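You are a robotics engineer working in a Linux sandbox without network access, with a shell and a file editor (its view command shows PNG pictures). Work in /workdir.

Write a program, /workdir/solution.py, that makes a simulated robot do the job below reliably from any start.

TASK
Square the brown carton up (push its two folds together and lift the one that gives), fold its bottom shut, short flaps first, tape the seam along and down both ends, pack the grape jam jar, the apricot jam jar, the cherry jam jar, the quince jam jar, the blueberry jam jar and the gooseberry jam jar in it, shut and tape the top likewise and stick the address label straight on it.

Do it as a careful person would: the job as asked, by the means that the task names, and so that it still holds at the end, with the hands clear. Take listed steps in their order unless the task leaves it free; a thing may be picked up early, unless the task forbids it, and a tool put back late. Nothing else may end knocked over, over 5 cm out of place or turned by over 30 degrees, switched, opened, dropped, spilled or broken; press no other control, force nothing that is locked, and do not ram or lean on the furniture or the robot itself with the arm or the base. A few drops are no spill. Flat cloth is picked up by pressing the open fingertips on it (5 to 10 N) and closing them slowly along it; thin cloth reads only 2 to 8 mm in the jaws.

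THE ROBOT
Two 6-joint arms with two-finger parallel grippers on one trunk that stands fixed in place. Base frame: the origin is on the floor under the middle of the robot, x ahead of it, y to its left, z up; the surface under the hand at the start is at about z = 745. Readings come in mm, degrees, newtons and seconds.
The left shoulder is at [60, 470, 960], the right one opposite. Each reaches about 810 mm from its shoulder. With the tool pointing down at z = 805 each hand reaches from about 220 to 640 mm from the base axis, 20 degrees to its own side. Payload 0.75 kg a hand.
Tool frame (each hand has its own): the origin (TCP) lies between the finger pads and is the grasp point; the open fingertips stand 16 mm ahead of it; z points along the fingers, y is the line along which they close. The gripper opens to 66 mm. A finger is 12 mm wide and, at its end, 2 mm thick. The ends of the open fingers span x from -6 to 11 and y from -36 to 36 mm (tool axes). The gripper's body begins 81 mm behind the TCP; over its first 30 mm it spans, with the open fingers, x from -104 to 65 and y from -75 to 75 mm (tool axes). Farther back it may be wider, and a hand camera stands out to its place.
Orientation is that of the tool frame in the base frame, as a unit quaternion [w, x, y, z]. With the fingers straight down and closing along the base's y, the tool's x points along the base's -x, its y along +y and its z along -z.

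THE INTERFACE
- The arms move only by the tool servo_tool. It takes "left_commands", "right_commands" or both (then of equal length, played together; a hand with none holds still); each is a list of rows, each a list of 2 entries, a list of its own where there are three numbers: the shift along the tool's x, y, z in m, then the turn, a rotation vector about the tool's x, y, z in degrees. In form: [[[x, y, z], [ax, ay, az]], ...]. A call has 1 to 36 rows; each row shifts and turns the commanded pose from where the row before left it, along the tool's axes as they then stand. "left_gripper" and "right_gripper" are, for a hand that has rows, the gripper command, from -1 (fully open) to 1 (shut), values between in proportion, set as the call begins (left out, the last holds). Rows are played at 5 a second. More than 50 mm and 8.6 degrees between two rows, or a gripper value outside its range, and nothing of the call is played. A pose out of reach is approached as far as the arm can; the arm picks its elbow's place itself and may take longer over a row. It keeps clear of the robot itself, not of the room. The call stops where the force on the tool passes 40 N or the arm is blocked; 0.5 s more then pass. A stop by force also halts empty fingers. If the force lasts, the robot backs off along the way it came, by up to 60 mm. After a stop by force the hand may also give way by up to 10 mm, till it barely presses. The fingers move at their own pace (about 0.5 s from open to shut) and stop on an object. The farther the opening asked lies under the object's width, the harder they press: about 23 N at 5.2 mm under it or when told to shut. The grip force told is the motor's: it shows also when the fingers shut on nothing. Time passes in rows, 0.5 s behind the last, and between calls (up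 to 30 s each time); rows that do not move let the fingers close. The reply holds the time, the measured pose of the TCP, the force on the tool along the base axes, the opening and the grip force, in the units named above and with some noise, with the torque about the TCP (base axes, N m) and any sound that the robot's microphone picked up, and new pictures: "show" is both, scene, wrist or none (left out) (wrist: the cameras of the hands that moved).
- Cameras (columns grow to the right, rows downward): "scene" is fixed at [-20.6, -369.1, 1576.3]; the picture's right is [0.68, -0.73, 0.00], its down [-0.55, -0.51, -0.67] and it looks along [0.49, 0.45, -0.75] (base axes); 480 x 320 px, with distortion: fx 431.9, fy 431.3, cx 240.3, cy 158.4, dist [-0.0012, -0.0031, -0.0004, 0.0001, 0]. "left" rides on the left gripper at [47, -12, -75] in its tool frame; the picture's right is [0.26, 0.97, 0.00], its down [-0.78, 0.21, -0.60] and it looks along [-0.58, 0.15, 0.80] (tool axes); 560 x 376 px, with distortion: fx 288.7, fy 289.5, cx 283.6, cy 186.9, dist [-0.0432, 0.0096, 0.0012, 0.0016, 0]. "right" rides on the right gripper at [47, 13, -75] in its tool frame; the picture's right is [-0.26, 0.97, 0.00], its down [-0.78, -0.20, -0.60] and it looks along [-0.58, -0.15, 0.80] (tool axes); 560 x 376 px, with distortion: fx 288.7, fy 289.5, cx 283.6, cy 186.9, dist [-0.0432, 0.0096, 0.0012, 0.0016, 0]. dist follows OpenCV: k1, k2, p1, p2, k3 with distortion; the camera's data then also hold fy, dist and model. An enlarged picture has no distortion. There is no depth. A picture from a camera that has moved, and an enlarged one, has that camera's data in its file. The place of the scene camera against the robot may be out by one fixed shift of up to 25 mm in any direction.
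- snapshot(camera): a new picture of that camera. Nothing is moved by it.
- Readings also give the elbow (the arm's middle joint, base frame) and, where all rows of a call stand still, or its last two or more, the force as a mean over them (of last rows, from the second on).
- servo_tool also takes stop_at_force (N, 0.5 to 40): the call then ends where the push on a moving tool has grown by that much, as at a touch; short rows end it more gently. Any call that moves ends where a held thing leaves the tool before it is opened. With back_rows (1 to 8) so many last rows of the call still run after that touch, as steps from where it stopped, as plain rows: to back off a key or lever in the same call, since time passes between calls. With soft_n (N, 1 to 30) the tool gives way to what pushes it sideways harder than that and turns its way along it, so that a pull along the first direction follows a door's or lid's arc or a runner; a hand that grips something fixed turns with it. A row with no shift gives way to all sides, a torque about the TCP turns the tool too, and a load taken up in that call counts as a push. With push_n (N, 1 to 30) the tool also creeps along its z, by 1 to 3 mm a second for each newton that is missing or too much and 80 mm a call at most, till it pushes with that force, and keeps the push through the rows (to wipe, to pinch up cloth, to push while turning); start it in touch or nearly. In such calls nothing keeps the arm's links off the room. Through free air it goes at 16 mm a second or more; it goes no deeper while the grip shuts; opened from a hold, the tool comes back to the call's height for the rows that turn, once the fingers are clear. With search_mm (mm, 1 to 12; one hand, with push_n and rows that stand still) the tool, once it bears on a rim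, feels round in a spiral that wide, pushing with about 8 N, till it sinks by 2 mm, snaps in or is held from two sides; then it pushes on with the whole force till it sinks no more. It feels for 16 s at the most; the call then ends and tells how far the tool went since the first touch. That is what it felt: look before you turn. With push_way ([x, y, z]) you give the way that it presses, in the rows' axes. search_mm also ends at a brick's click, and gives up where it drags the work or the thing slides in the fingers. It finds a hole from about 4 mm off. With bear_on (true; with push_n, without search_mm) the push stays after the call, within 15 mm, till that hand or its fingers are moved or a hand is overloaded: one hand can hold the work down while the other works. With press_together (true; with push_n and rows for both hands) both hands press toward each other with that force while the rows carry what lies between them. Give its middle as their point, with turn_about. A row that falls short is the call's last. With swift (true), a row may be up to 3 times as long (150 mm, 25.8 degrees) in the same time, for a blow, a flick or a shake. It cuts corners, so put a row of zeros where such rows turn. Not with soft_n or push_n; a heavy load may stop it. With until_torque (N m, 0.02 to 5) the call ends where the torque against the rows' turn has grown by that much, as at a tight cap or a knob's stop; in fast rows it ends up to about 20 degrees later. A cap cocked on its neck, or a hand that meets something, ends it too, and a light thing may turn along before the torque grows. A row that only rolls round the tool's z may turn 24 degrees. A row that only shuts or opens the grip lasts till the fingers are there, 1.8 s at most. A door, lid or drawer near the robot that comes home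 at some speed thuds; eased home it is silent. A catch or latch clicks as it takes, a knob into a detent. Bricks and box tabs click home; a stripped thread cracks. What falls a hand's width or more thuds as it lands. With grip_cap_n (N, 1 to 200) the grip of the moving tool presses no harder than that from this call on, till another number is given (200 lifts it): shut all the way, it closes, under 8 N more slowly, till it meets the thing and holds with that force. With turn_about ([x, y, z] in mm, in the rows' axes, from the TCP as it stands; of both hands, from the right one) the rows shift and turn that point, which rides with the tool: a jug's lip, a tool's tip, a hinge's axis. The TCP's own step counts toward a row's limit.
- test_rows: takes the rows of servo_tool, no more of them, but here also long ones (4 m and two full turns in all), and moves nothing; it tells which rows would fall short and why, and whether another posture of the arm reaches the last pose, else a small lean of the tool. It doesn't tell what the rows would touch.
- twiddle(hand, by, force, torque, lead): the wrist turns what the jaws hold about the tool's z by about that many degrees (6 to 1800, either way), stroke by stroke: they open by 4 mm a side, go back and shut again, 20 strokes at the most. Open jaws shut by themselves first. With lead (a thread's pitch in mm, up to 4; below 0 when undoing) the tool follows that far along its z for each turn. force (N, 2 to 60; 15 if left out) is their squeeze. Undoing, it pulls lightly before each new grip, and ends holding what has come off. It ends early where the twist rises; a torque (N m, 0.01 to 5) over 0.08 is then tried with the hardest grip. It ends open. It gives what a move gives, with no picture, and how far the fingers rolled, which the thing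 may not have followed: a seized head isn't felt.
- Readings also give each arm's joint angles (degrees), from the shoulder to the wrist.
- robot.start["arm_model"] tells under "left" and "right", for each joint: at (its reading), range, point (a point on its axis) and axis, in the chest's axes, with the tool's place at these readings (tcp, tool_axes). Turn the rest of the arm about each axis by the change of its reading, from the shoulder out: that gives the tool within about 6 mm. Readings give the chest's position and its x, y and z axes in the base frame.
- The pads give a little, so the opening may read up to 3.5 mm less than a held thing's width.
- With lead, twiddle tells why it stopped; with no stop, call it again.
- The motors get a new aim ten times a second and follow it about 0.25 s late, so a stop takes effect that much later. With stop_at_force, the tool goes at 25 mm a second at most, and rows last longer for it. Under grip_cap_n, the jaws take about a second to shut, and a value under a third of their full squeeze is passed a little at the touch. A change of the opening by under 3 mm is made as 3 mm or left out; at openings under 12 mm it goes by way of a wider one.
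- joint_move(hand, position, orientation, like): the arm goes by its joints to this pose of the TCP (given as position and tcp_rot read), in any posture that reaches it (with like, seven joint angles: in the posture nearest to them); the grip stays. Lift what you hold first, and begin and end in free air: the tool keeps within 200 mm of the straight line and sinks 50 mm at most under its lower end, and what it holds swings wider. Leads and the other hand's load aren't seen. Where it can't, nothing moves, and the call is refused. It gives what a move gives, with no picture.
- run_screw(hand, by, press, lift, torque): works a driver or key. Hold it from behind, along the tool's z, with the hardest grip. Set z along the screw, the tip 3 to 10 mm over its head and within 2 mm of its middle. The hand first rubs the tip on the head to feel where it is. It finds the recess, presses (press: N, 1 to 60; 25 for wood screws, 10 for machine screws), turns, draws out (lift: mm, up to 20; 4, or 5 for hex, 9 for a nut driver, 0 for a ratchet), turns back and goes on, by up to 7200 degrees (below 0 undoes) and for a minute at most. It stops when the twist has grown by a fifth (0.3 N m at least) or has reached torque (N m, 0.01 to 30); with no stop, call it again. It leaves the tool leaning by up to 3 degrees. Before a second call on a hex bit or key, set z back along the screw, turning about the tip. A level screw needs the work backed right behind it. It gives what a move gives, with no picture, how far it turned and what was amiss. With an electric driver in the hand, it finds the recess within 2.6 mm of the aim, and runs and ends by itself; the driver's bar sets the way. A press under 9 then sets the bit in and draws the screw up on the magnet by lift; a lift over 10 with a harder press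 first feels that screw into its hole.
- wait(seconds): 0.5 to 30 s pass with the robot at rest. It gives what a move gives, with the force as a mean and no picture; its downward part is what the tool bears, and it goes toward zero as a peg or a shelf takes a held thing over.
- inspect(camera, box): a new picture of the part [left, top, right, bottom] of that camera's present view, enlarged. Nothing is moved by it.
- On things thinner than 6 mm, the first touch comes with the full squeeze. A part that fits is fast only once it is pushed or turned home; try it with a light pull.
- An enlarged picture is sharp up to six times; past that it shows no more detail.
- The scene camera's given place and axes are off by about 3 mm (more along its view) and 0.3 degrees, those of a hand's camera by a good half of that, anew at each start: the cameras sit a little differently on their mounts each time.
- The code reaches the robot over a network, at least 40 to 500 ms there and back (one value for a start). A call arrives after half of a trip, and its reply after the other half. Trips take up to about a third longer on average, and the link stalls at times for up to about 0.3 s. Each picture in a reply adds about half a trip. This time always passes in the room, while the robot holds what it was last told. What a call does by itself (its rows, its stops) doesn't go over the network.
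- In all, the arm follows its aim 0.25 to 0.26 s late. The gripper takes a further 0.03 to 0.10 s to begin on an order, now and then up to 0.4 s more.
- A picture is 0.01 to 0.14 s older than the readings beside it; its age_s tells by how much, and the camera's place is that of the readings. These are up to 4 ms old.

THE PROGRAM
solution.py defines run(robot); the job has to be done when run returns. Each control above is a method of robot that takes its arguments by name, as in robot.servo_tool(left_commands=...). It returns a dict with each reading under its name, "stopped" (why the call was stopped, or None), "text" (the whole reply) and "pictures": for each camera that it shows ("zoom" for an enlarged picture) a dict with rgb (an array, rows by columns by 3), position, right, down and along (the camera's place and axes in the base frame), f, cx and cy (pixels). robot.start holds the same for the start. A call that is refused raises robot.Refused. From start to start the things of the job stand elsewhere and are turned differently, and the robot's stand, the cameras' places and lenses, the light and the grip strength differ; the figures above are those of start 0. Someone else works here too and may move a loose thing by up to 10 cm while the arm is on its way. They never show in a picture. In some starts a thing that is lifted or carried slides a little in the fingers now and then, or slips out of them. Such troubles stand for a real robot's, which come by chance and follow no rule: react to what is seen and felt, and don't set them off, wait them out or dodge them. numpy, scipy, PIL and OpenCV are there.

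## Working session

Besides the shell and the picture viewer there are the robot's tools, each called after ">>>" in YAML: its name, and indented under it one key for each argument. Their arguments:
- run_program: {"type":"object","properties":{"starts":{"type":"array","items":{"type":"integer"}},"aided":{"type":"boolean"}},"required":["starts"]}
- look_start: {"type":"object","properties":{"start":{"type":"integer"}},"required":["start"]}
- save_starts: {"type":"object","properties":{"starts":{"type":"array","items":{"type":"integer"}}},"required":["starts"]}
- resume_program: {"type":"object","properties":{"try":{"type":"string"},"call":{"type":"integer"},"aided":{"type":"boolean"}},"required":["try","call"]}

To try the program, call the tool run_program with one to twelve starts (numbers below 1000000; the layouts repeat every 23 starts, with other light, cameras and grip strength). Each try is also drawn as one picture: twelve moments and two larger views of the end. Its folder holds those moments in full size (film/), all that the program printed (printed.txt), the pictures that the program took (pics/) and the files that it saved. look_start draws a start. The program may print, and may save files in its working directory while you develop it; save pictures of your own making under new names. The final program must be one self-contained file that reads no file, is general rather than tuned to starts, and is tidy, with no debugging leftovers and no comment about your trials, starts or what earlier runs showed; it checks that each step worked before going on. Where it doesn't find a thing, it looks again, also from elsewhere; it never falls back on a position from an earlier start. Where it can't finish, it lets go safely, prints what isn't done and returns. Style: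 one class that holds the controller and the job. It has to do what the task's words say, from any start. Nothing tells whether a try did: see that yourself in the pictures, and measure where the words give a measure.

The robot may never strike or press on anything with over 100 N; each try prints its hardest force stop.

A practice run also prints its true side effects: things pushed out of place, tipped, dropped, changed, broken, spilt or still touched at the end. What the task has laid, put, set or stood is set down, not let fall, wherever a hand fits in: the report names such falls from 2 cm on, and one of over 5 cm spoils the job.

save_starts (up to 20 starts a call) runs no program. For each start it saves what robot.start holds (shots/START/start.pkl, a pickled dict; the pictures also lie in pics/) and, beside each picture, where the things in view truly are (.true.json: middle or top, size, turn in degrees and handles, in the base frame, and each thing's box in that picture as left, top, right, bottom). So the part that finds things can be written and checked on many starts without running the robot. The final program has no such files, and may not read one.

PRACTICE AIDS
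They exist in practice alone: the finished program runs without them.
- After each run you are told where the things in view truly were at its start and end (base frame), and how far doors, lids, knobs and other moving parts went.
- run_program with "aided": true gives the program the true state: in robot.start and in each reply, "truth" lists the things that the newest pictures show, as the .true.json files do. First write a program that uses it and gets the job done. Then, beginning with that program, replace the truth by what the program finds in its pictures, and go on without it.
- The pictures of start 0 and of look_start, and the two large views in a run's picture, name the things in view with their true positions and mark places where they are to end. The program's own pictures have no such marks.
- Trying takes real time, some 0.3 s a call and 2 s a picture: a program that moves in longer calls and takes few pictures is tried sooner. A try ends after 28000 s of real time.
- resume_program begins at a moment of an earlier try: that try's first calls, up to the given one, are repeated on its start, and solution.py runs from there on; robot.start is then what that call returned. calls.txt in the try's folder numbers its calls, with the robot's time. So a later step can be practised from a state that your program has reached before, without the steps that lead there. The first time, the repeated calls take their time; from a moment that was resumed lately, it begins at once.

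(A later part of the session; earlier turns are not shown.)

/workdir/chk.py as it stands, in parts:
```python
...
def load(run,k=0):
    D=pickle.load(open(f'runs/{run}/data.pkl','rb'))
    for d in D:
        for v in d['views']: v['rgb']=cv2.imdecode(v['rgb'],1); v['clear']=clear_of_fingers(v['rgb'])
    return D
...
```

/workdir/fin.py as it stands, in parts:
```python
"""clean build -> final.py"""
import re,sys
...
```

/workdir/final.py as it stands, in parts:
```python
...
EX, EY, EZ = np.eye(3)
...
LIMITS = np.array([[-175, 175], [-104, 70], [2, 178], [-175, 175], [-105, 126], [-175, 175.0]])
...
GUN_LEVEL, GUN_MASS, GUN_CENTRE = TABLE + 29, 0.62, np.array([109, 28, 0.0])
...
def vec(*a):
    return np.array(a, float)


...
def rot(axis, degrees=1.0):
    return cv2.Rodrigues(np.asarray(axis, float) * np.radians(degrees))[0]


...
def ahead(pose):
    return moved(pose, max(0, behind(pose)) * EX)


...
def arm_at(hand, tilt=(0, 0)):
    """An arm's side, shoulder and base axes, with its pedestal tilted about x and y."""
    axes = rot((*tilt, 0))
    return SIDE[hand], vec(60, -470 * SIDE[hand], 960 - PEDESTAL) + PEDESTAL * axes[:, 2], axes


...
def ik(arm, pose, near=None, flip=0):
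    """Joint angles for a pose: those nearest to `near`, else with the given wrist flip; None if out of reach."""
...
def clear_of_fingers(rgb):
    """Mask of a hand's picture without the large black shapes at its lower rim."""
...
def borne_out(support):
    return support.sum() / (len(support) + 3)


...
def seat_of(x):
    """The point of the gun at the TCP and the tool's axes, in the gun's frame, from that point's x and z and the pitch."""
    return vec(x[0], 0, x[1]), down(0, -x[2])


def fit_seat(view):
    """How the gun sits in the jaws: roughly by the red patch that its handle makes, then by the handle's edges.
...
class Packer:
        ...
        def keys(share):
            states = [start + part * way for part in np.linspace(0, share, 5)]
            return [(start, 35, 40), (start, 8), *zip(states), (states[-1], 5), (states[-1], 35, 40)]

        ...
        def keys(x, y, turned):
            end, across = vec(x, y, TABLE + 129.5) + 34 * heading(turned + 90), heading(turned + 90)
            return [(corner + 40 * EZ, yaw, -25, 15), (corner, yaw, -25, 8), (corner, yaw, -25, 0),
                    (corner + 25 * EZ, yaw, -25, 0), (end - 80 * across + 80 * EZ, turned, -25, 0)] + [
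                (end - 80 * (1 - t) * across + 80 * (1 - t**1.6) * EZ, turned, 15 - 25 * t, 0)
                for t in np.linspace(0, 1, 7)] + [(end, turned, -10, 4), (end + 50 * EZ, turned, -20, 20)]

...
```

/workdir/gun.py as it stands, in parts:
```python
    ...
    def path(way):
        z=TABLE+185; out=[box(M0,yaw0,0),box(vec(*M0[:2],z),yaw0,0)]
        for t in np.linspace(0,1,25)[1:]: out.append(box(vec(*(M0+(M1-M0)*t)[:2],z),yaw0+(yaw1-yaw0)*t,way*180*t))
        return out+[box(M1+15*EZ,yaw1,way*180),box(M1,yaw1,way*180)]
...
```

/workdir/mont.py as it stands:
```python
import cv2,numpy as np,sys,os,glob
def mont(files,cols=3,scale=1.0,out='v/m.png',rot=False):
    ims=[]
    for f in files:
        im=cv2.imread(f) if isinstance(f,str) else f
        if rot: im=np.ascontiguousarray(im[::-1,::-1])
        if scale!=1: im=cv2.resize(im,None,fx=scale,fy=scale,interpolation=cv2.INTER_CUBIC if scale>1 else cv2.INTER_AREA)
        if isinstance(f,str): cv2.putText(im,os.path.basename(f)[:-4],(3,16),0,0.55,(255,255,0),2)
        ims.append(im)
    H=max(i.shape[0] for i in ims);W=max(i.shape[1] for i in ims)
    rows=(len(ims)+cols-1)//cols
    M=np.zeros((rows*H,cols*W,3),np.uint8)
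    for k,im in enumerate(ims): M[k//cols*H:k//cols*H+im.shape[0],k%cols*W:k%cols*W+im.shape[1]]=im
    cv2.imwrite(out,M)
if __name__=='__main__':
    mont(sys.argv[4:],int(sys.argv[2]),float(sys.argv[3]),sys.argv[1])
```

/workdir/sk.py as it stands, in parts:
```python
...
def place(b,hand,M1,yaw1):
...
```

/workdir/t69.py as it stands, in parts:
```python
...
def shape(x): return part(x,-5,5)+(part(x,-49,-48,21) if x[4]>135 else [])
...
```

View /workdir/v/m.png

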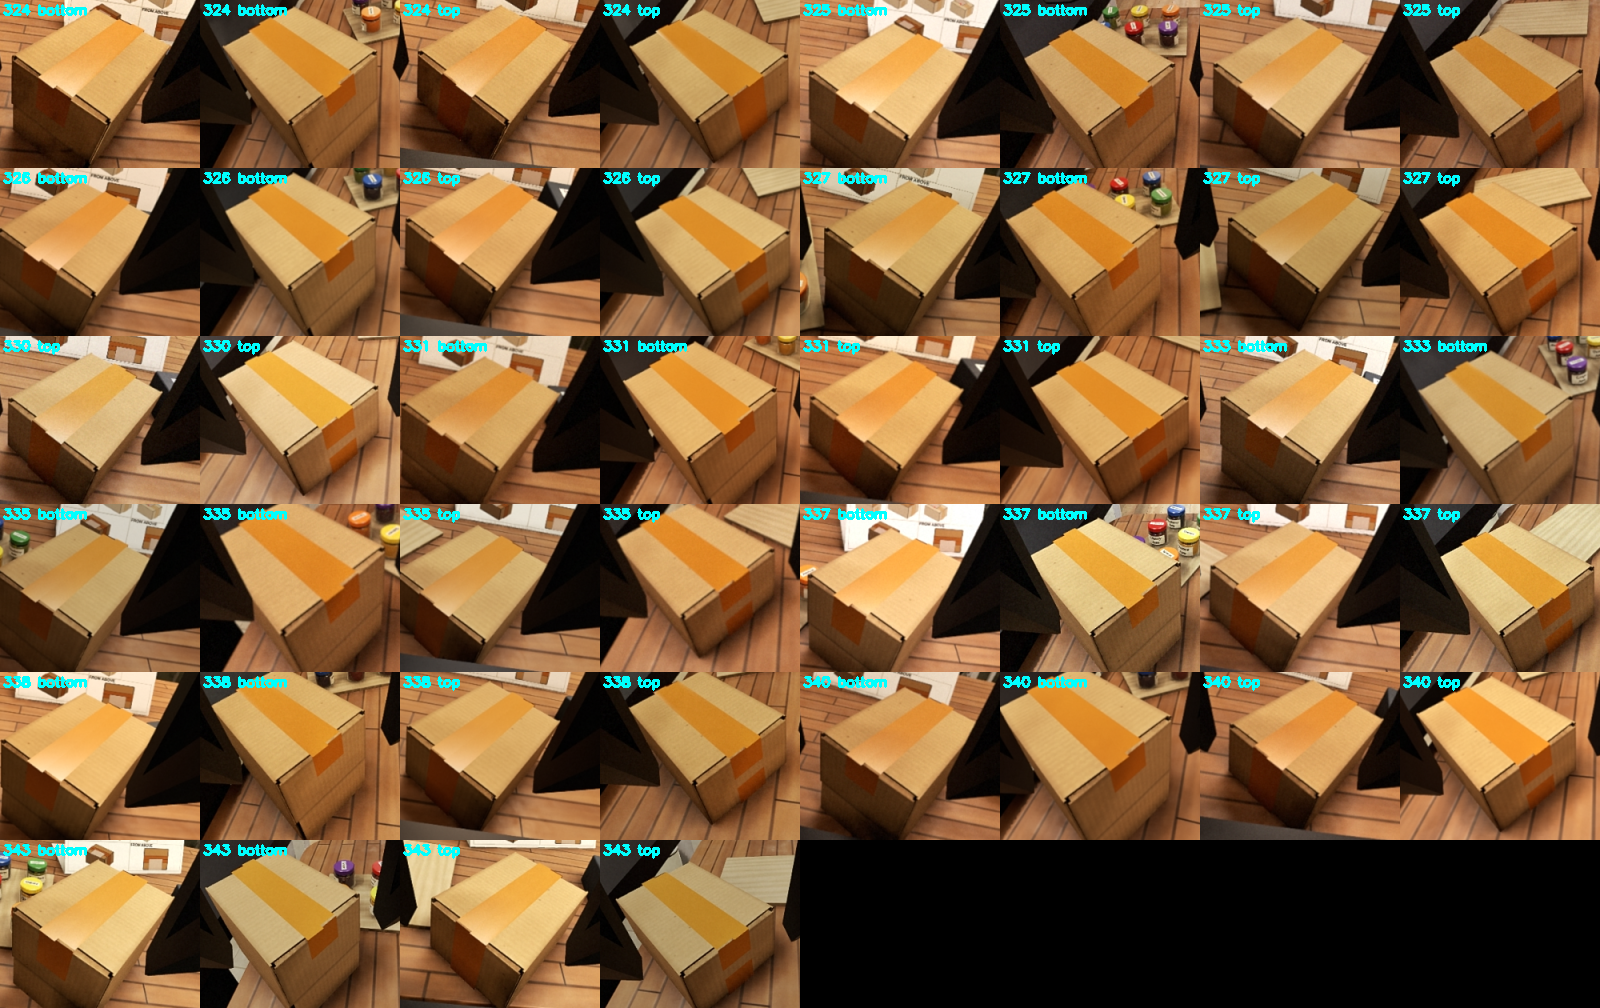

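```bash
cd /workdir; cat ends.py; cat > /tmp/seat333.py <<'EOF'
import sys,glob,json,cv2,numpy as np
sys.path.insert(0,'/workdir')
import final as S
num=lambda f:int(f.split('/')[-1].split('_')[0])
fs=sorted(glob.glob('runs/162_start333/pics/*right.json'),key=num)[-16:]
for f in fs:
    c=json.load(open(f)); print(num(f),np.round(c['position']),np.round(c['along'],2),np.round(c['right'],2))
print(c.keys())
EOF
python3 /tmp/seat333.py; grep -n "def fit_seat" -A32 p2b_fit.py p2_img.py p4_vis.py | cut -d- -f2- | head -60; grep -n "def seat_of" -A10 p*.py; grep -n "^GRASP\|^SETTLED\|GRASP,\|GUN_LEVEL" p1_geo.py p2*.py; sed -n '/def suits/,/def play/p' p3_ctl.py; grep -n "^def best" -A14 p*.py; grep -n "^def ahead" -A10 p*.py
```

```text
import cv2,sys,glob
from mont import mont
ims=[]
for d in sorted(glob.glob(f'runs/{sys.argv[1]}_*')):
    if len(sys.argv)>2 and d.split('start')[1] not in sys.argv[2:]: continue
    im=cv2.imread(d+'/film.png'); im=im[im.shape[0]-360:]; im=cv2.resize(im,None,fx=.62,fy=.62,interpolation=cv2.INTER_AREA); cv2.putText(im,d[5:],(3,40),0,0.55,(255,255,0),2); ims.append(im)
mont(ims,2,1,'v/m.png')
650 [ 304.  -62. 1001.] [ 0.55  0.53 -0.65] [-0.67  0.74  0.03]
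682 [ 275. -363. 1190.] [ 0.16  0.74 -0.66] [-0.93  0.33  0.15]
684 [ 310. -460. 1089.] [ 0.35  0.04 -0.94] [0.03 1.   0.06]
688 [ 259. -459.  831.] [ 0.94  0.05 -0.35] [-0.    0.99  0.12]
693 [ 272. -457.  857.] [ 1.    0.05 -0.02] [-0.05  0.98  0.18]
696 [ 399.  -57. 1165.] [ 0.34  0.16 -0.93] [ 0.74 -0.66  0.16]
734 [ 396.  -57. 1167.] [ 0.35  0.16 -0.92] [ 0.73 -0.66  0.16]
743 [ 277. -453.  870.] [ 0.99  0.06 -0.15] [-0.03  0.99  0.16]
748 [ 282. -453.  848.] [ 0.92  0.05 -0.4 ] [-0.01  0.99  0.11]
753 [ 283. -452.  847.] [ 0.91  0.04 -0.41] [0.01 0.99 0.12]
758 [ 283. -453.  847.] [ 0.92  0.04 -0.39] [0.   0.99 0.12]
763 [ 283. -452.  847.] [ 0.9   0.06 -0.42] [-0.01  0.99  0.11]
767 [ 282. -452.  848.] [ 0.91  0.04 -0.41] [0.01 0.99 0.12]
771 [ 283. -453.  847.] [ 0.91  0.05 -0.42] [-0.01  0.99  0.11]
775 [ 283. -452.  846.] [ 0.91  0.05 -0.41] [-0.    0.99  0.11]
779 [ 281. -453.  843.] [ 0.93  0.05 -0.35] [-0.01  0.99  0.12]
dict_keys(['position', 'right', 'down', 'along', 'f', 'cx', 'cy', 'fy', 'dist', 'model', 'age_s'])
p2b_fit.py:288:def fit_seat(view):
289-    """How the gun sits in the jaws: roughly by the red patch that its handle makes, then by the handle's edges.
290-
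291-    The handle is so near the camera that it is fitted at five times its size.
292-    """
293-    def patch(x):
294-        point, R = seat_of(x)
295-        points = 5 * (edges - point) @ R
296-        rays = (points - near["C"]) @ near["R"]
297-        hull = cv2.convexHull(project(near, points[abs(rays[:, :2]).max(1) < 1.9 * rays[:, 2]]).astype(np.int32))
298-        return redness[cv2.fillConvexPoly(np.zeros(redness.shape, np.uint8), hull, 1) > 0].sum()
299-
300-    def handle(x):
301-        point, R = seat_of(x)
302-        return [(5 * (middle - point) @ R, R.T @ axes, 5 * half)
303-                for middle, axes, half in (level(vec(20, 0, 17), 0, 98, 13), block((-29, 10.9, -13), (67, 11, 12)))]
304-
305-    (p, R), colours = view["tool"], likeness(view, "red")
306-    near = {**view, "C": 5 * (view["C"] - p) @ R, "R": R.T @ view["R"], "arm": []}
307-    edges = np.array([(x, a * y, b * z) for x, a, b, (y, z) in product(range(-65, 70, 2), (-1, 1), (-1, 1), ((11, 12), (6, 17)))])
308-    light, red = colours[..., 1], colours[..., 2] - colours[..., 3]
309-    redness = np.where(red > np.maximum(0.25, 14 * np.exp(-light)), 1, -np.clip(light - 3, 0, 0.6))
310-    starts = [max((vec(47, z, pitch) for pitch in np.arange(-25, 66, 1.5)), key=patch) for z in range(-11, 26, 2)]
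311-    return likeliest([fit([near], "red", handle, start, (3, 2, 2), reaches=(10, 7, 5, 3, 2))
312-                      for start in sorted(starts, key=patch, reverse=True)[:4]], 1)
p2b_fit.py:283:def seat_of(x):
p2b_fit.py-284-    """The point of the gun at the TCP and the tool's axes, in the gun's frame, from that point's x and z and the pitch."""
p2b_fit.py-285-    return vec(x[0], 0, x[1]), down(0, -x[2])
p2b_fit.py-286-
p2b_fit.py-287-
p2b_fit.py-288-def fit_seat(view):
p2b_fit.py-289-    """How the gun sits in the jaws: roughly by the red patch that its handle makes, then by the handle's edges.
p2b_fit.py-290-
p2b_fit.py-291-    The handle is so near the camera that it is fitted at five times its size.
p2b_fit.py-292-    """
p2b_fit.py-293-    def patch(x):
p1_geo.py:44:GRASP, SETTLED = np.array([48, -7, 34.0]), np.array([47, -7, 36.0])
p1_geo.py:45:GUN_LEVEL, GUN_MASS, GUN_CENTRE = TABLE + 29, 0.62, np.array([109, 28, 0.0])
p1_geo.py:322:    return {"tape gun": [(place + axes @ middle + (GUN_LEVEL - TABLE) * EZ, axes, half) for middle, _, half in GUN],
p2b_fit.py:74:    middle, axes = vec(*x[:2], GUN_LEVEL), rot(EZ, x[2])
    def suits(self, hand, poses, blocks=None, width=66.0, q=None):
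        """How well a path suits the arm (below 0: not at all), and its joint angles in the best posture."""
        arm = self.arm[hand]
        if any(ik(arm, pose) is None for pose in poses):
            return -999.0, None
        poses = line(poses[0], poses, 35, 12)
        firsts = [ik(arm, poses[0], flip=flip) for flip in (0, 1)] if q is None else [q]
        angles = max((follow(arm, poses, first) for first in firsts), key=comfort)
        value, blocks = comfort(angles), self.fixed() if blocks is None else blocks
        if value > -15 and blocks:
            value = min(value, min(clearance(arm, q, blocks, width) for q in angles) - 3)
        return value, angles

    def choose(self, hand, maker, options, keys, blocks=None, width=66.0, enough=10):
        """The maker of poses bound to the option that suits the arm at the keys, and how well it does."""
        def score(option):
            return self.suits(hand, [maker(*option, *key) for key in keys], blocks, width)[0]

        option, value = best(options, score, enough)
        self.note("choose", hand, round(value), option)
        return partial(maker, *option or ()), value

    def plan(self, hand, *arguments, **options):
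        maker, value = self.choose(hand, *arguments, **options)
        if value < -8:
            raise RuntimeError(f"the {hand} hand has no room")
        return maker

    def room(self, hand, q, blocks):
        """The distance of the arm and its load from the blocks."""
        room, points = clearance(self.arm[hand], q, blocks), self.load[hand][2]
        if len(points):
            p, R = fk(self.arm[hand], q)
            room = min(room, gaps(p + points @ R.T, blocks).min())
        return room

    def route(self, hand, goal, wide=30):
        """Joint angles by way of which the arm gets to the goal through free air, if it can with so wide a berth."""
        arm, start = self.arm[hand], self.q[hand]
        blocks = self.around(hand) + [TABLE_TOP]
        ends = [(q, self.room(hand, q, blocks)) for q in (start, goal)]

        def free(a, b):
            return all(self.room(hand, q, blocks) >= min(wide, *[room - 3 + abs(q - end).max() / 2 for end, room in ends])
                       for q in np.linspace(a, b, 3 + int(abs(b - a).max() / 3))[1:-1])

        def exits(q):
            pose = fk(arm, q)
            ways = [ik(arm, moved(backed(pose, back), up * EZ), q)
                    for up, back in ((70, 0), (50, 50), (0, 80), (150, 0), (130, 80))]
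            return [[]] + [[way] for way in ways if margin(way) > 6 and free(q, way)]

        if free(start, goal):
            return [goal]
        random = np.random.default_rng(0)
        pairs = sorted(product(exits(start), exits(goal)), key=lambda pair: len(pair[0] + pair[1]))
        for attempt in range(len(pairs) + 400):
            (out, back), between = pairs[attempt % len(pairs)], []
            if attempt >= len(pairs):
                share = random.random(6) if attempt % 2 else random.random()
                q = start + (goal - start) * share + random.normal([0, -15, -10, 0, 0, 0], [15, 15, 15, 20, 20, 20])
                if margin(q) < 8 or abs(q[4]) < 12 or q[2] < 30 or self.room(hand, q, blocks) < wide:
                    continue
                between = [q]
            legs = (out or [start]) + between + (back or [goal])
            if all(free(a, b) for a, b in zip(legs, legs[1:])):
                return out + between + back + [goal]
        if wide > 6:
            return self.route(hand, goal, wide - 12)
        raise RuntimeError(f"the {hand} arm finds no free way")

    def go(self, hand, *poses):
        """Travel through free air to the first pose, in the posture that suits all of them best."""
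        value, angles = self.suits(hand, poses, [])
        if value < -10 or self.room(hand, angles[0], self.other_arm(hand)) < -8:
            raise RuntimeError(f"the {hand} hand can't reach its place")
        legs = self.route(hand, angles[0])
        while legs:
            if self.glide(hand, legs[0]) or self.swing(hand, legs[0]):
                legs.pop(0)
            elif abs(legs[0] - self.q[hand]).max() > 8:
                halts = [self.q[hand] + share * (legs[0] - self.q[hand]) for share in (0.5, 0.35, 0.65)]
                legs.insert(0, best(halts, lambda q: abs(q[4]))[0])
            else:
                self.move(hand, fk(self.arm[hand], legs.pop(0)))

    def go_both(self, makers, keys):
        for hand in HANDS:
            self.go(hand, *[makers[hand](*key) for key in keys])

    def park(self, hand):
        """Take the hand aside, to where its camera overlooks the middle of the table."""
        pose = looking(hand, vec(350, 0, TABLE + 80), 78 * SIDE[hand], 45, 520)
        if np.linalg.norm(self.aim(hand)[0] - pose[0]) > 20:
            self.go(hand, pose)
        if self.last[hand + "_gripper_width"] < 60:
            self.grip(hand, 66)
p1_geo.py:177:def best(options, score, enough=10.0):
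p1_geo.py-178-    """The first option that scores enough, else the best one, with its score."""
p1_geo.py-179-    top = None, -9999.0
p1_geo.py-180-    for option in options:
p1_geo.py-181-        value = score(option)
p1_geo.py-182-        if value >= enough:
p1_geo.py-183-            return option, value
p1_geo.py-184-        if value > top[1] + 0.3:
p1_geo.py-185-            top = option, value
p1_geo.py-186-    return top
p1_geo.py-187-
p1_geo.py-188-
p1_geo.py-189-# ---------------------------------------------------------------------- the arms
p1_geo.py-190-
p1_geo.py-191-def arm_at(hand, tilt=(0, 0)):
p1_geo.py:135:def ahead(pose):
p1_geo.py-136-    return moved(pose, max(0, behind(pose)) * EX)
p1_geo.py-137-
p1_geo.py-138-
p1_geo.py-139-def fork(point, way, lean, side, roll, width):
p1_geo.py-140-    """The rear finger's pad at the point, to push along a level way; the hand leans back, and aside by `side`."""
p1_geo.py-141-    R = rot(way, side) @ frame(slant(way, lean), x=roll * np.cross(way, EZ))
p1_geo.py-142-    across = R[:, 1] * np.sign(R[:, 1] @ way)
p1_geo.py-143-    return tips_at(point + across * width / 2 + 6 * abs(sin(side)) * EZ, R)
p1_geo.py-144-
p1_geo.py-145-
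```

```bash
cd /workdir; cat > /tmp/m1.py <<'EOF'
import sys,glob,json,cv2,numpy as np
sys.path.insert(0,'/workdir')
from mont import mont
num=lambda f:int(f.split('/')[-1].split('_')[0])
ims=[]
for n in (693,696,734,743,748,779):
    im=cv2.imread(f'runs/162_start333/pics/{n}_right.png'); im=cv2.resize(im,None,fx=.7,fy=.7); cv2.putText(im,str(n),(3,14),0,0.5,(255,255,0),2); ims.append(im)
im=cv2.imread('runs/162_start333/film/11_1518s.png'); ims.append(cv2.resize(im,(392,263)))
im=cv2.imread('runs/162_start333/film.png'); print(im.shape); h=im.shape[0]; ims.append(cv2.resize(im[h-360:,:im.shape[1]//2],(392,263)))
mont(ims,4,1,'v/m.png')
fs=sorted(glob.glob('runs/162_start330/pics/*.json'),key=num)
print([(num(f),f.split('_')[-1][0]) for f in fs if 250<num(f)<700])
EOF
python3 /tmp/m1.py; ls runs/162_start330/film; sed -n '/def view/,/def look/p' p4_vis.py p3_ctl.py | head -50; grep -n "def comfort" -A12 p1_geo.py; grep -n "def follow" -A14 p1_geo.py; grep -n "def margin" -A6 p1_geo.py;  grep -n "def behind" -A8 p1_geo.py; grep -n "def borne_out" -A6 p*.py; sed -n '/def check(/,/def play/p' p3_ctl.py | head -50; sed -n '/def call(/,/^    def [a-z]*(.*$/p' p3_ctl.py; grep -n "heard" p3_ctl.py
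```

```text
(1000, 1280, 3)
[(282, 'r'), (284, 'r'), (287, 'r'), (293, 'r'), (297, 'r'), (341, 'r'), (344, 'r'), (353, 'l'), (354, 'r'), (355, 'l'), (356, 'r'), (360, 'l'), (361, 'r'), (369, 'l'), (370, 'r'), (383, 'r'), (385, 'r'), (388, 'r'), (395, 'r'), (398, 'r'), (434, 'r'), (437, 'r'), (446, 'l'), (447, 'r'), (448, 'l'), (449, 'r'), (462, 'r'), (464, 'r'), (467, 'r'), (472, 'r'), (476, 'r'), (520, 'r'), (528, 'r'), (537, 'l'), (538, 'r'), (539, 'l'), (540, 'r'), (547, 'l'), (548, 'r'), (550, 'l'), (554, 'r'), (556, 'l'), (557, 'r'), (560, 'l'), (561, 'r'), (571, 'l'), (572, 'r'), (575, 'l'), (576, 'r'), (587, 'l'), (588, 'r'), (593, 'l'), (594, 'r'), (607, 'l'), (608, 'r'), (610, 'l'), (612, 'l'), (620, 'r'), (626, 'l'), (630, 'l'), (632, 'l'), (641, 'r'), (648, 'l'), (653, 'l'), (655, 'l'), (662, 'r'), (670, 'l'), (674, 'l'), (676, 'l'), (682, 'r'), (690, 'l'), (694, 'l'), (696, 'l')]
00_0s.png
01_49s.png
02_122s.png
03_199s.png
04_316s.png
05_494s.png
06_803s.png
07_999s.png
08_1237s.png
09_1526s.png
10_1881s.png
11_2213s.png
    def view(self, hand):
        """A new picture of a hand's camera, with the camera put where it truly is."""
        picture = self.call("snapshot", camera=hand)["pictures"][hand]
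        axes = Rotation.from_matrix(np.c_[picture["right"], picture["down"], picture["along"]]).as_matrix()
        p, R = self.read_pose(hand)
        view = {key: picture[key] for key in ("rgb", "f", "fy", "cx", "cy", "dist")}
        view.update(hand=hand, q=self.read_joints(hand), in_tool=((picture["position"] - p) @ R, R.T @ axes),
                    tool=self.measured(hand), arm=self.other_arm(hand), tint=self.tint[hand],
                    clear=clear_of_fingers(picture["rgb"]))
        view["C"], view["R"] = camera_pose(view, self.errors[hand])
        return view

    def survey(self):
        """Pictures of the whole table from both hands, in varied postures, and turned otherwise each time."""
        stations = [(350, 420, 1070, 0, 15, 0), (420, 560, 1080, 75, 8, 0), (340, 240, 1060, 25, 15, 0),
                    (330, 190, 1050, 95, 0, 0), (250, 310, 960, 110, 30, -40), (430, 140, 920, 0, -20, -30),
                    (290, 20, 1030, -10, 40, 50), (400, 40, 980, -80, 40, 50), (280, 290, 1040, -30, 40, 30)]
        views, turn = [], next(self.survey_turns)
        for hand in HANDS:
            self.park(hand)
        for hand, s in SIDE.items():
            for x, y, z, yaw, pitch, roll in stations:
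                self.go(hand, (vec(x, -s * y, z), down(s * (yaw + turn), pitch, s * roll)))
                views.append(self.view(hand))
            self.park(hand)
        return views

    def calibrate(self, views, pairs, rays, blocks=()):
        """Find the errors of both arms and their cameras that make all views agree.

        The marks that the pairs of rays go to lie on the table or on top of the blocks.
        """
        spread = np.tile([2, 0.4, 0.4, 3, 3, 3, 1.8, 1.8, 1.8, 0.18, 0.18, 0.18, 0.2, 0.2], 2)

        def on_table(x):
            errors = dict(zip(HANDS, x.reshape(2, -1)))
            C, R = (np.array(a)[pairs] for a in zip(*[camera_pose(view, errors[view["hand"]]) for view in views]))
            ways = np.einsum("nkij,nkj->nki", R, rays)
            ways /= -ways[..., 2:]
            return C + ways * (C[..., 2:] - TABLE), ways

        def misfit(x):
            gap, parallax = (a[:, 0, :2] - a[:, 1, :2] for a in on_table(x))
            return (gap - heights[:, None] * parallax).ravel()

        x, heights = np.concatenate([self.errors[hand] for hand in HANDS]), np.zeros(len(pairs))
        places, ways = on_table(x)
        for height in np.arange(0, 78, 0.5) if blocks else ():
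            heights[gaps((places - height * ways).mean(1), blocks) <= 0.25] = height
        for scale in (4, 2, 1.5, 1, 1, 1, 1) if blocks else (30, 15, 8, 5, 4, 3, 3):
257:def comfort(angles):
258-    """How far a run of joint angles keeps from the limits, a straight wrist and a straight elbow."""
259-    if angles is None:
260-        return -999.0
261-    return 2 * min(margin(angles) - 6, (angles[:, 4] * np.sign(angles[0, 4])).min() - 10, angles[:, 2].min() - 28)
262-
263-
264-def sag(arm, q, load, push):
265-    """Degrees by which each joint gives way to gravity and to the tool's push.
266-
267-    The load is a mass and its place in the tool; the push is a force in the base frame and its place in the tool.
268-    """
269-    elbow, wrist, R, axes = chain(arm, q)
241:def follow(arm, poses, q):
242-    """Joint angles along the poses, going on from q; None if one is out of reach."""
243-    angles = []
244-    for pose in poses:
245-        q = None if q is None else ik(arm, pose, q)
246-        if q is None:
247-            return None
248-        angles.append(q)
249-    return np.array(angles)
250-
251-
252-def margin(q):
253-    """Degrees left to the nearest joint limit."""
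254-    return -999.0 if q is None else min((q - LIMITS[:, 0]).min(), (LIMITS[:, 1] - q).min())
255-
252:def margin(q):
253-    """Degrees left to the nearest joint limit."""
254-    return -999.0 if q is None else min((q - LIMITS[:, 0]).min(), (LIMITS[:, 1] - q).min())
255-
256-
257-def comfort(angles):
258-    """How far a run of joint angles keeps from the limits, a straight wrist and a straight elbow."""
130:def behind(pose):
131-    """By how much the wrist is farther back than the robot's own body allows near the table."""
132-    return 178 - (pose[0] - HAND * pose[1][:, 2])[0]
133-
134-
135-def ahead(pose):
136-    return moved(pose, max(0, behind(pose)) * EX)
137-
138-
p2b_fit.py:192:def borne_out(support):
p2b_fit.py-193-    return support.sum() / (len(support) + 3)
p2b_fit.py-194-
p2b_fit.py-195-
p2b_fit.py-196-def search(views, colour, shape, guess, span, turns, taken, cover=lambda x: (), pitch=8, peaks=1):
p2b_fit.py-197-    """The three likeliest starts for a fit, from a sweep of the shape's outline over turns and places not taken.
p2b_fit.py-198-
    def check(self, reply, hands):
        """Raise if the call was stopped or fell short."""
        short = [hand for hand in hands if f"{hand} hand out of reach" in reply["text"]]
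        for hand in HANDS if reply["stopped"] else short:
            self.resync(hand)
        for hand in hands:
            if f"({hand} hand): the held thing left" in (reply["stopped"] or ""):
                self.release(hand)
        if reply["stopped"] or short:
            raise RuntimeError(reply["stopped"] or f"the {short[0]} hand fell short")

    def play(self, paths, grips=None, pushes=None, **options):
    def call(self, tool, **arguments):
        reply = getattr(self.robot, tool)(**arguments)
        if "left_position" in reply:
            self.last = reply
        self.heard += str(reply.get("heard", ""))
        return reply

    def read_pose(self, hand):
        w, x, y, z = self.last[hand + "_tcp_rot"]
        return vec(*self.last[hand + "_position"]), Rotation.from_quat([x, y, z, w]).as_matrix()

    def read_joints(self, hand):
        q = np.delete(vec(*self.last[hand + "_joint angles"]), 2)
        exact = ik(AS_READ[hand], self.read_pose(hand), q)
        return q if exact is None or abs(exact - q).max() > 1 else exact

    def measured(self, hand):
20:        self.heard, self.strips, self.torn, self.undone = "", [0, 0], False, []
30:        self.heard += str(reply.get("heard", ""))
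```

View /workdir/v/m.png

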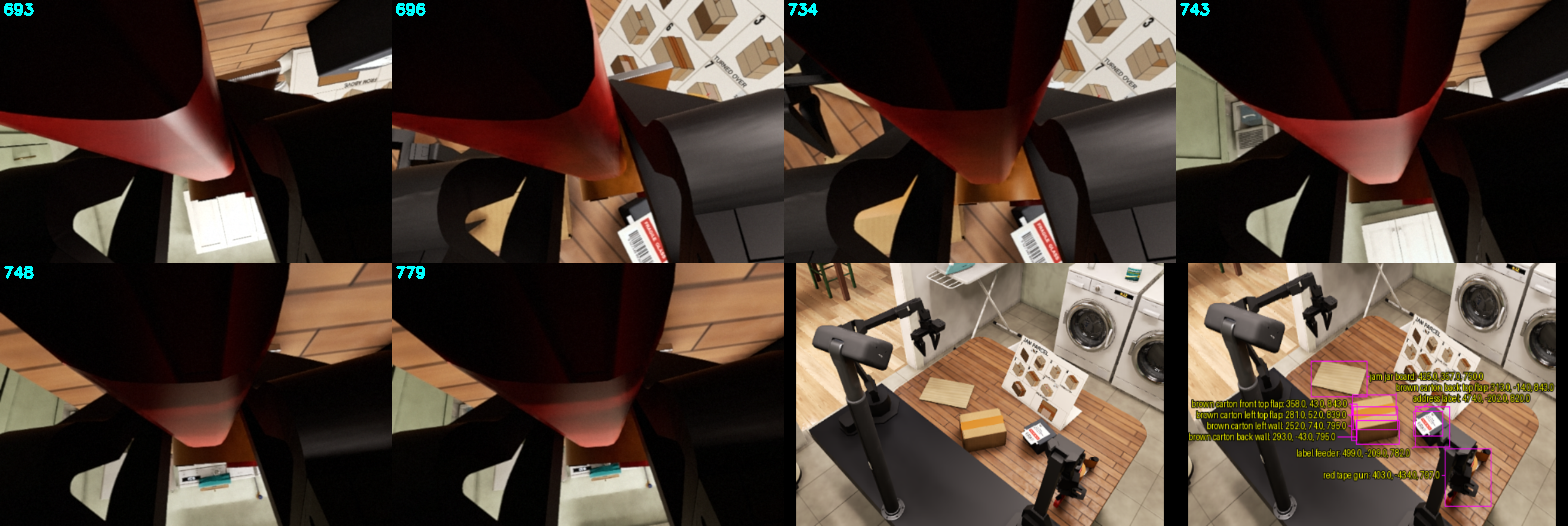

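```bash
cd /workdir; cat > /tmp/seat333.py <<'EOF'
import sys,glob,json,cv2,numpy as np
sys.path.insert(0,'/workdir')
import final as S
from final import *
from mont import mont
def seat(f):
    c=json.load(open(f+'.json')); rgb=cv2.imread(f+'.png')[...,::-1].copy()
    R=Rotation.from_matrix(np.c_[[-0.26,0.97,0],[-0.78,-0.2,-0.6],[-0.58,-0.15,0.8]]).as_matrix()
    v={k:c[k] for k in ("f","fy","cx","cy","dist")}; v.update(rgb=rgb,hand='right',C=vec(47,13,-75),R=R,tool=(np.zeros(3),np.eye(3)),arm=[],tint=TINT,clear=clear_of_fingers(rgb))
    s,sup=fit_seat(v); return np.round(s,1),round(borne_out(sup),2)
import re
print(re.findall(r'self.tint[^\n]*',open('final.py').read()))
print(re.findall(r'self.arm\b[^\n]*=[^\n]*\n|self.arm,[^\n]*\n',open('final.py').read())[:3]); print(LIMITS)
for TINT in (np.zeros(4),np.zeros(3),np.ones(3),np.zeros(2),0):
    try:
        for n in (696,734,743,779): print(333,n,seat(f'runs/162_start333/pics/{n}_right'))
        for n in (297,341,398,434,476,520): print(330,n,seat(f'runs/162_start330/pics/{n}_right'))
        break
    except Exception as e: print('E',repr(e))
arm=arm_at('right')
def rest(seat,place,h=0,nose=0):
    point,R=seat_of(seat); axes=rot(EZ,place[2])@rot(EY,-nose)
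    return vec(*place[:2],GUN_LEVEL+h)+axes@point, axes@R
c=json.load(open('runs/162_start333/pics/688_right.json')); print(c['position'],c['along'])
for pitch in (36,44,50,56):
  for yaw in (0,12):
    sd=vec(47,-7,pitch); place=vec(305,-437,yaw)
    poses=[ahead(rest(sd,place,70,18)),rest(sd,place,25),rest(sd,place)]
    for flip in (0,1):
        print(pitch,yaw,flip,[None if ik(arm,p,flip=flip) is None else np.round(ik(arm,p,flip=flip)).astype(int).tolist() for p in poses])
ims=[]
for n in ('353_left','354_right','369_left','370_right','446_left','447_right','537_left','538_right'):
    im=cv2.imread(f'runs/162_start330/pics/{n}.png'); cv2.putText(im,str(n),(3,14),0,0.5,(255,255,0),2); ims.append(cv2.resize(im,None,fx=.75,fy=.75))
mont(ims,4,1,'v/m.png')
EOF
python3 /tmp/seat333.py
```

```text
['self.tint, self.survey_turns = {hand: np.zeros(2) for hand in HANDS}, cycle((0, -18, -9))', 'self.tint[hand],', 'self.tint[hand][:] = table_tint([view for view in views if view["hand"] == hand])']
['self.arm = dict(AS_READ)\n', 'self.arm[hand] = errors, arm_at(hand, errors[12:])\n']
[[-175.  175.]
 [-104.   70.]
 [   2.  178.]
 [-175.  175.]
 [-105.  126.]
 [-175.  175.]]
E ValueError('operands could not be broadcast together with shapes (376,560,3) (5,) ')
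E ValueError('operands could not be broadcast together with shapes (376,560,3) (4,) ')
E ValueError('operands could not be broadcast together with shapes (376,560,3) (4,) ')
333 696 (array([47.5, -8.2, 35.5]), np.float64(0.37))
333 734 (array([ 46.7, -10.6,  26.8]), np.float64(0.25))
333 743 (array([ 46.9, -11. ,  27.9]), np.float64(0.28))
333 779 (array([ 47.7, -10. ,  31.5]), np.float64(0.31))
330 297 (array([46.5, -5.7, 36.7]), np.float64(0.31))
330 341 (array([47.1, -9.7, 36.1]), np.float64(0.36))
330 398 (array([46.5, -6.5, 36.1]), np.float64(0.34))
330 434 (array([ 46.8, -10.9,  39.3]), np.float64(0.52))
330 476 (array([46.5, -6.5, 36.1]), np.float64(0.33))
330 520 (array([47.9, -7.4, 25.5]), np.float64(0.26))
[258.9, -458.6, 831.3] [0.9355, 0.0466, -0.3504]
36 0 0 [[14, 0, 166, -162, 40, 175], [11, 10, 157, -164, 23, 174], [11, 18, 157, -168, 31, 178]]
36 0 1 [[14, 0, 166, 18, -40, -5], [11, 10, 157, 16, -23, -6], [11, 18, 157, 12, -31, -2]]
36 12 0 [[4, 0, 166, 170, 40, -177], [6, 10, 157, 171, 23, -177], [6, 18, 157, 173, 31, -179]]
36 12 1 [[4, 0, 166, -10, -40, 3], [6, 10, 157, -9, -23, 3], [6, 18, 157, -7, -31, 1]]
44 0 0 [[16, 10, 168, -164, 60, 179], [12, 15, 161, -167, 40, 179], [12, 24, 160, -169, 48, -179]]
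44 0 1 [[16, 10, 168, 16, -60, -1], [12, 15, 161, 13, -40, -1], [12, 24, 160, 11, -48, 1]]
44 12 0 [[3, 10, 169, 171, 60, -180], [5, 15, 161, 173, 40, -179], [5, 24, 160, 174, 48, 179]]
44 12 1 [[3, 10, 169, -9, -60, 0], [5, 15, 161, -7, -40, 1], [5, 24, 160, -6, -48, -1]]
50 0 0 [[16, 19, 167, -165, 74, -178], [13, 21, 163, -167, 53, -179], [13, 30, 161, -168, 61, -177]]
50 0 1 [[16, 19, 167, 15, -74, 2], [13, 21, 163, 13, -53, 1], [13, 30, 161, 12, -61, 3]]
50 12 0 [[2, 19, 168, 170, 75, 179], [4, 21, 163, 173, 54, 179], [4, 30, 162, 173, 62, 178]]
50 12 1 [[2, 19, 168, -10, -75, -1], [4, 21, 163, -7, -54, -1], [4, 30, 162, -7, -62, -2]]
56 0 0 [[16, 27, 166, -165, 87, -176], [15, 28, 164, -167, 68, -177], [15, 37, 162, -167, 75, -175]]
56 0 1 [[16, 27, 166, 15, -87, 4], [15, 28, 164, 13, -68, 3], [15, 37, 162, 13, -75, 5]]
56 12 0 [[1, 28, 167, 170, 88, 177], [4, 28, 164, 173, 68, 178], [4, 38, 162, 173, 76, 177]]
56 12 1 [[1, 28, 167, -10, -88, -3], [4, 28, 164, -7, -68, -2], [4, 38, 162, -7, -76, -3]]
```

View /workdir/v/m.png

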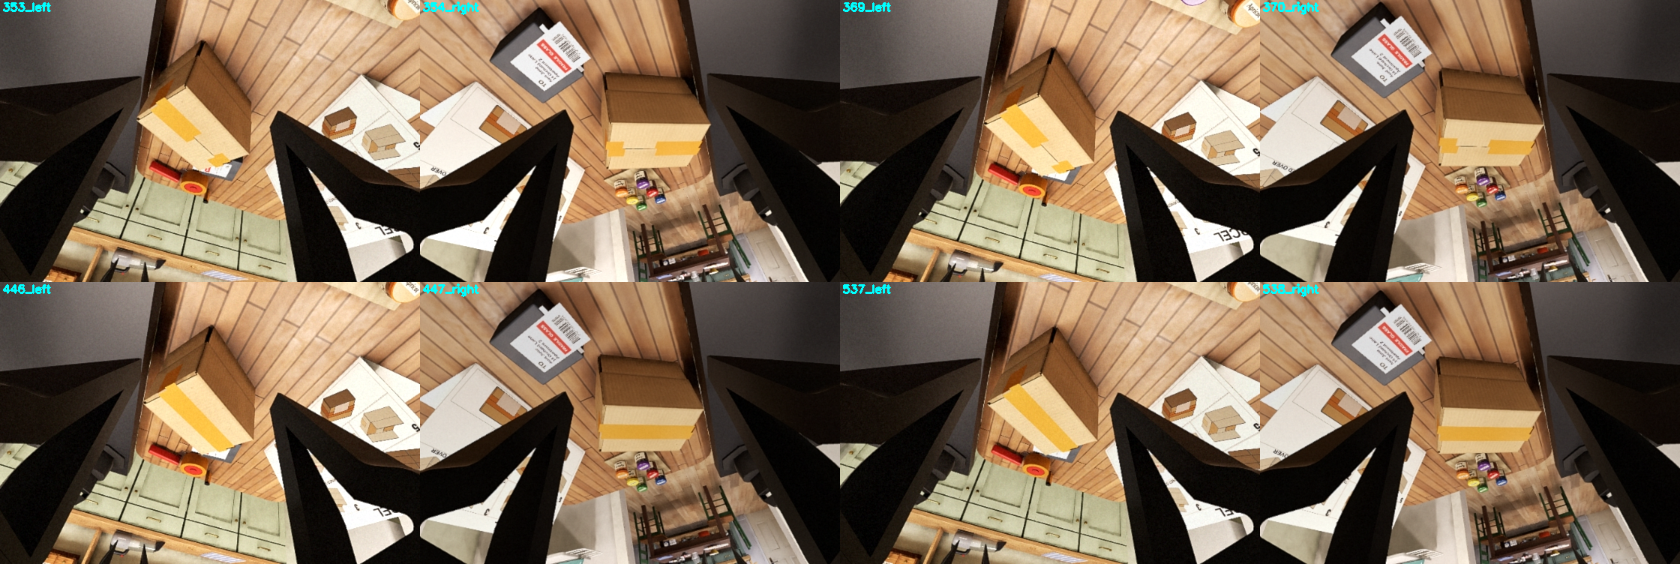

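```bash
cd /workdir; cat > /tmp/m2.py <<'EOF'
import sys,glob,json,cv2,numpy as np
sys.path.insert(0,'/workdir')
from mont import mont
ims=[]
for n in ('360_left','361_right','448_left','449_right','547_left','548_right','550_left','554_right','556_left','557_right','560_left','561_right'):
    im=cv2.imread(f'runs/162_start330/pics/{n}.png'); cv2.putText(im,str(n),(3,14),0,0.5,(255,255,0),2); ims.append(cv2.resize(im,None,fx=.75,fy=.75))
mont(ims,4,1,'v/m.png')
EOF
python3 /tmp/m2.py; awk '$1>=270 && $1<=520 {printf "%s:%s:%s ", $1,$2,substr($4,1,4)}' runs/162_start330/calls.txt; echo; sed -n '/def find_carton/,/^    def /p' p4_vis.py; grep -n "def is_shut" -A5 p*.py; sed -n '/def shut_flaps/,/def holding_gun/p' p5_job.py | head -60;  sed -n '/def centre/,/^    def /p' p5_job.py
```

```text
270:617.7:serv 271:621.0:serv 272:624.3:join 273:625.6:join 274:628.4:serv 275:630.2:serv 276:636.3:serv 277:639.4:serv 278:643.5:serv 279:647.7:serv 280:649.5:serv 281:651.4:serv 282:653.2:serv 283:655.9:serv 284:657.6:serv 285:659.6:serv 286:661.5:serv 287:663.6:serv 288:665.4:serv 289:667.6:serv 290:671.1:serv 291:673.4:serv 292:677.7:serv 293:680.0:serv 294:684.9:serv 295:685.2:snap 296:693.8:serv 297:696.0:serv 298:696.4:snap 299:698.9:serv 300:701.7:serv 301:703.8:serv 302:706.2:serv 303:709.1:serv 304:710.9:join 305:714.4:join 306:716.5:serv 307:716.9:snap 308:717.4:snap 309:718.7:snap 310:719.2:snap 311:722.9:join 312:726.7:join 313:727.0:snap 314:727.5:snap 315:730.3:serv 316:732.6:serv 317:735.6:serv 318:738.4:serv 319:740.9:serv 320:743.0:join 321:747.0:join 322:747.3:snap 323:747.8:snap 324:752.2:join 325:754.5:serv 326:758.8:serv 327:762.2:serv 328:764.7:join 329:766.6:serv 330:770.3:serv 331:772.5:serv 332:776.4:serv 333:779.5:join 334:781.8:serv 335:782.1:snap 336:784.9:join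 337:785.3:snap 338:788.8:join 339:790.7:serv 340:791.0:snap 341:792.8:serv 342:795.2:serv 343:797.3:serv 344:799.8:serv 345:802.6:serv 346:803.0:snap 347:811.6:serv 348:814.0:serv 349:814.4:snap 350:816.5:serv 351:819.2:serv 352:821.6:serv 353:823.3:serv 354:825.2:serv 355:828.0:serv 356:831.5:serv 357:834.2:serv 358:836.0:serv 359:837.7:serv 360:840.3:serv 361:843.6:serv 362:846.9:join 363:848.2:join 364:851.2:serv 365:853.0:serv 366:858.9:serv 367:862.0:serv 368:866.6:serv 369:870.7:serv 370:872.5:serv 371:874.4:serv 372:876.2:serv 373:878.1:serv 374:880.0:serv 375:882.0:serv 376:883.9:serv 377:886.0:serv 378:889.6:serv 379:891.7:serv 380:896.0:serv 381:898.0:serv 382:902.9:serv 383:903.2:snap 384:911.8:serv 385:914.4:serv 386:914.8:snap 387:917.3:serv 388:920.2:serv 389:922.3:serv 390:924.3:serv 391:927.2:serv 392:929.1:join 393:932.6:join 394:934.7:serv 395:935.1:snap 396:935.6:snap 397:936.9:snap 398:937.4:snap 399:942.2:join 400:944.5:serv 401:948.7:serv 402:952.2:serv 403:954.7:join 404:956.5:serv 405:960.2:serv 406:962.5:serv 407:966.3:serv 408:969.3:join 409:971.6:serv 410:971.9:snap 411:974.7:join 412:975.0:snap 413:978.5:join 414:980.3:serv 415:980.7:snap 416:983.2:serv 417:985.3:serv 418:987.7:serv 419:990.6:serv 420:990.9:snap 421:999.5:serv 422:1002.2:serv 423:1002.5:snap 424:1004.6:serv 425:1007.5:serv 426:1010.0:serv 427:1011.6:serv 428:1013.5:serv 429:1015.3:serv 430:1017.3:serv 431:1019.1:serv 432:1021.0:serv 433:1022.8:serv 434:1025.7:serv 435:1029.2:serv 436:1031.8:serv 437:1033.7:serv 438:1035.6:serv 439:1038.2:serv 440:1041.5:serv 441:1044.7:join 442:1045.9:join 443:1048.8:serv 444:1050.6:serv 445:1056.7:serv 446:1059.8:serv 447:1063.9:serv 448:1068.0:serv 449:1069.8:serv 450:1071.6:serv 451:1073.5:serv 452:1076.3:serv 453:1078.2:serv 454:1080.0:serv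 455:1082.1:serv 456:1084.0:serv 457:1086.0:serv 458:1089.5:serv 459:1094.2:serv 460:1099.5:serv 461:1102.2:serv 462:1106.5:serv 463:1108.6:serv 464:1113.4:serv 465:1113.7:snap 466:1121.1:serv 467:1123.7:join 468:1126.3:join 469:1128.6:join 470:1128.9:snap 471:1131.5:serv 472:1134.4:serv 473:1136.4:serv 474:1138.5:serv 475:1141.3:serv 476:1143.2:join 477:1145.9:join 478:1147.8:serv 479:1148.2:snap 480:1148.7:snap 481:1150.0:snap 482:1150.6:snap 483:1154.7:serv 484:1157.5:serv 485:1159.4:serv 486:1162.3:serv 487:1163.8:join 488:1165.2:join 489:1165.6:snap 490:1166.1:snap 491:1170.2:join 492:1170.7:snap 493:1172.8:join 494:1174.8:join 495:1175.2:snap 496:1177.3:join 497:1181.8:snap 498:1182.3:snap 499:1186.4:join 500:1188.1:join 501:1188.5:snap 502:1189.0:snap 503:1191.6:serv 504:1194.1:serv 505:1196.8:serv 506:1200.2:serv 507:1205.9:serv 508:1208.4:serv 509:1210.8:serv 510:1213.1:join 511:1215.1:join 512:1215.5:snap 513:1216.0:snap 514:1221.0:join 515:1222.2:join 516:1222.6:snap 517:1223.1:snap 518:1226.2:serv 519:1228.4:serv 520:1234.1:serv 
    def find_carton(self, *guesses, hands=HANDS, thorough=False):
        """Look at the carton, which should be near one of these states; if it isn't, look from more sides and search."""
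        guesses = guesses or [self.box]
        self.box = guesses[0]
        for hand in hands:
            self.park(hand)
        views, others = [self.view(hand) for hand in hands], self.fixed("leaflet")[1:]
        found = fit_carton(views, guesses, others)
        if (thorough or borne_out(found[1]) < 0.55 or abs(found[0] - self.box)[:2].max() > 45
                or min(abs(found[0] - guess)[5:9].max() for guess in guesses) > 30):
            self.box = changed(found[0], upper=guesses[0][5:9])
            for hand in hands:
                views.append(self.look(hand, carton_pose(self.box)[0], 45 * SIDE[hand], (55, 45), (450, 400)))
                self.park(hand)
            found = fit_carton(views, [self.box, found[0], *guesses], others)
        if borne_out(found[1]) < 0.52:
            found = likeliest([found, fit_carton(views, postures(found[0]), others, 170, range(-180, 180, 10))], 15)
        self.note_box(views, guesses, *found)
        if borne_out(found[1]) < 0.38:
            self.box = guesses[0]
            raise RuntimeError("the carton isn't to be seen")
        self.box = plainest(found[0])
        if self.box[4] < 15:
            ways = [changed(self.box, yaw=wrap(self.box[2] + turn)) for turn in (0, 180)]
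            self.box = max(ways, key=lambda way: slots_in(views, way) + 0.1 * cos(way[2] - guesses[0][2]))

    def check_place(self, name, before, place, support, least=0.37, within=7):
p1_geo.py:446:def is_shut(state, lower=False):
p1_geo.py-447-    return state[5 + 4 * lower:9 + 4 * lower].min() > 72
p1_geo.py-448-
p1_geo.py-449-
p1_geo.py-450-def plainest(state):
p1_geo.py-451-    """The same carton, told so that a lying open one has a skew under 90, and a flat one has no bent flaps."""
    def shut_flaps(self, empty):
        """Shut the upper flaps, short ones first; the left hand ends astride the seam and holds them."""
        fresh = self.box[6:9:2].min() < 45 or self.box[5:9:2].max() < 25
        if fresh:
            self.crease_short_flaps(115 if empty else 106)
            above = self.hold_short_flaps()
            onward, back, away = self.start_long_flap(empty)
            self.note("LONG", self.lag("left"), self.last["left_gripper_width"])
            if np.linalg.norm(self.lag("left")) > 16 or self.last["left_gripper_width"] > 10:
                raise RuntimeError("a short flap is in the long one's way")
            self.move("right", above, step=12, push=0 * EZ)
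            self.move("left", *onward, step=8, push=-12 * EZ * empty)
            self.box = changed(self.box, upper=(self.box[5], 90, 65, 90))
            self.note_state()
        M, _, v = self.upright()

        def pushing(middle, side, roll, angle, radius, out=0):
            return folding(M, v, True, 0, np.interp(angle, (60, 90), (middle, -45)), 30, side, roll, angle, radius, out)

        right = self.plan("right", pushing, product((15, 0, -15), (0, 10, -10, 20, -20, 30, -30), (-1, 1)),
                          [(0, 95, 30), (0, 50), (45, 50), (90, 50)], self.fixed() + self.other_arm("right"), 0)
        self.go("right", right(0, 95, 30), right(90, 50))
        self.move("right", right(0, 60, 20), step=12, grip=0)
        self.move("right", *[right(angle, 61) for angle in (0, 8, 15, 22, 30)], right(45, 55), right(60, 52), step=8)
        self.note_state()
        self.move("right", right(75, 50), right(90, 48), step=8, push=-15 * EZ)
        self.note_state()
        if fresh:
            self.move("left", *back, step=8, push=0 * EZ)
            self.grip("left", 30)
            self.move("left", away)
        self.box = changed(self.box, upper=(85, 90, 32, 90))
        self.note_state()

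        def astride(along, side, roll, angle, radius, out=0):
            return creeping(M, -v, along, side, roll, angle, radius, out - 33, 0)

        left = self.plan("left", astride, product((-15, -25), (50, 40, 60), (-1, 1)), [(0, 100, 5), (30, 52), (90, 38)],
                         self.fixed() + self.other_arm("left"))
        self.go("left", left(0, 100, 5), left(90, 38))
        self.grip("left", 66)
        self.move("left", left(10, 55), left(30, 52), left(45, 48), left(60, 44), step=10)
        self.move("left", left(75, 41), left(90, 38), step=6, push=-25 * EZ)
        self.note_state()
        if abs(self.lag("left")[2]) > 8:
            raise RuntimeError("the flaps don't lie flat")
        self.move("right", right(70, 55), moved(right(60, 55), 60 * EZ - 50 * v), step=12, push=0 * EZ)
        self.find_carton(changed(self.box, upper=SHUT), changed(self.box, upper=(52, 85, 85, 85)), hands=["right"])
        if not is_shut(self.box):
            raise RuntimeError("a flap has sprung open")

    # ------------------------------------------------------------------ tape

    def holding_gun(self, place, axes, spot=np.zeros(3)):
    def centre(self, loaded=False, slack=1.7):
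        """Bring the upright carton to where both hands and the tape gun have room.

        The loose tube is set a little askew, for it turns as its flaps are worked.
        """
        for _ in range(3):
            goal, light = self.at_work(self.box), not loaded and max(self.box[5], self.box[7]) < 15
            goal[2] -= 1.5 * (light and not is_shut(self.box, lower=True))
            off = max(np.linalg.norm(self.box[:2] - goal[:2]) / 11, abs(wrap(2 * (self.box[2] - goal[2]))) / 4)
            if off < slack:
                return
            (self.turn_to if light else self.shove)(goal[:2], goal[2])

    def set_up(self):
```

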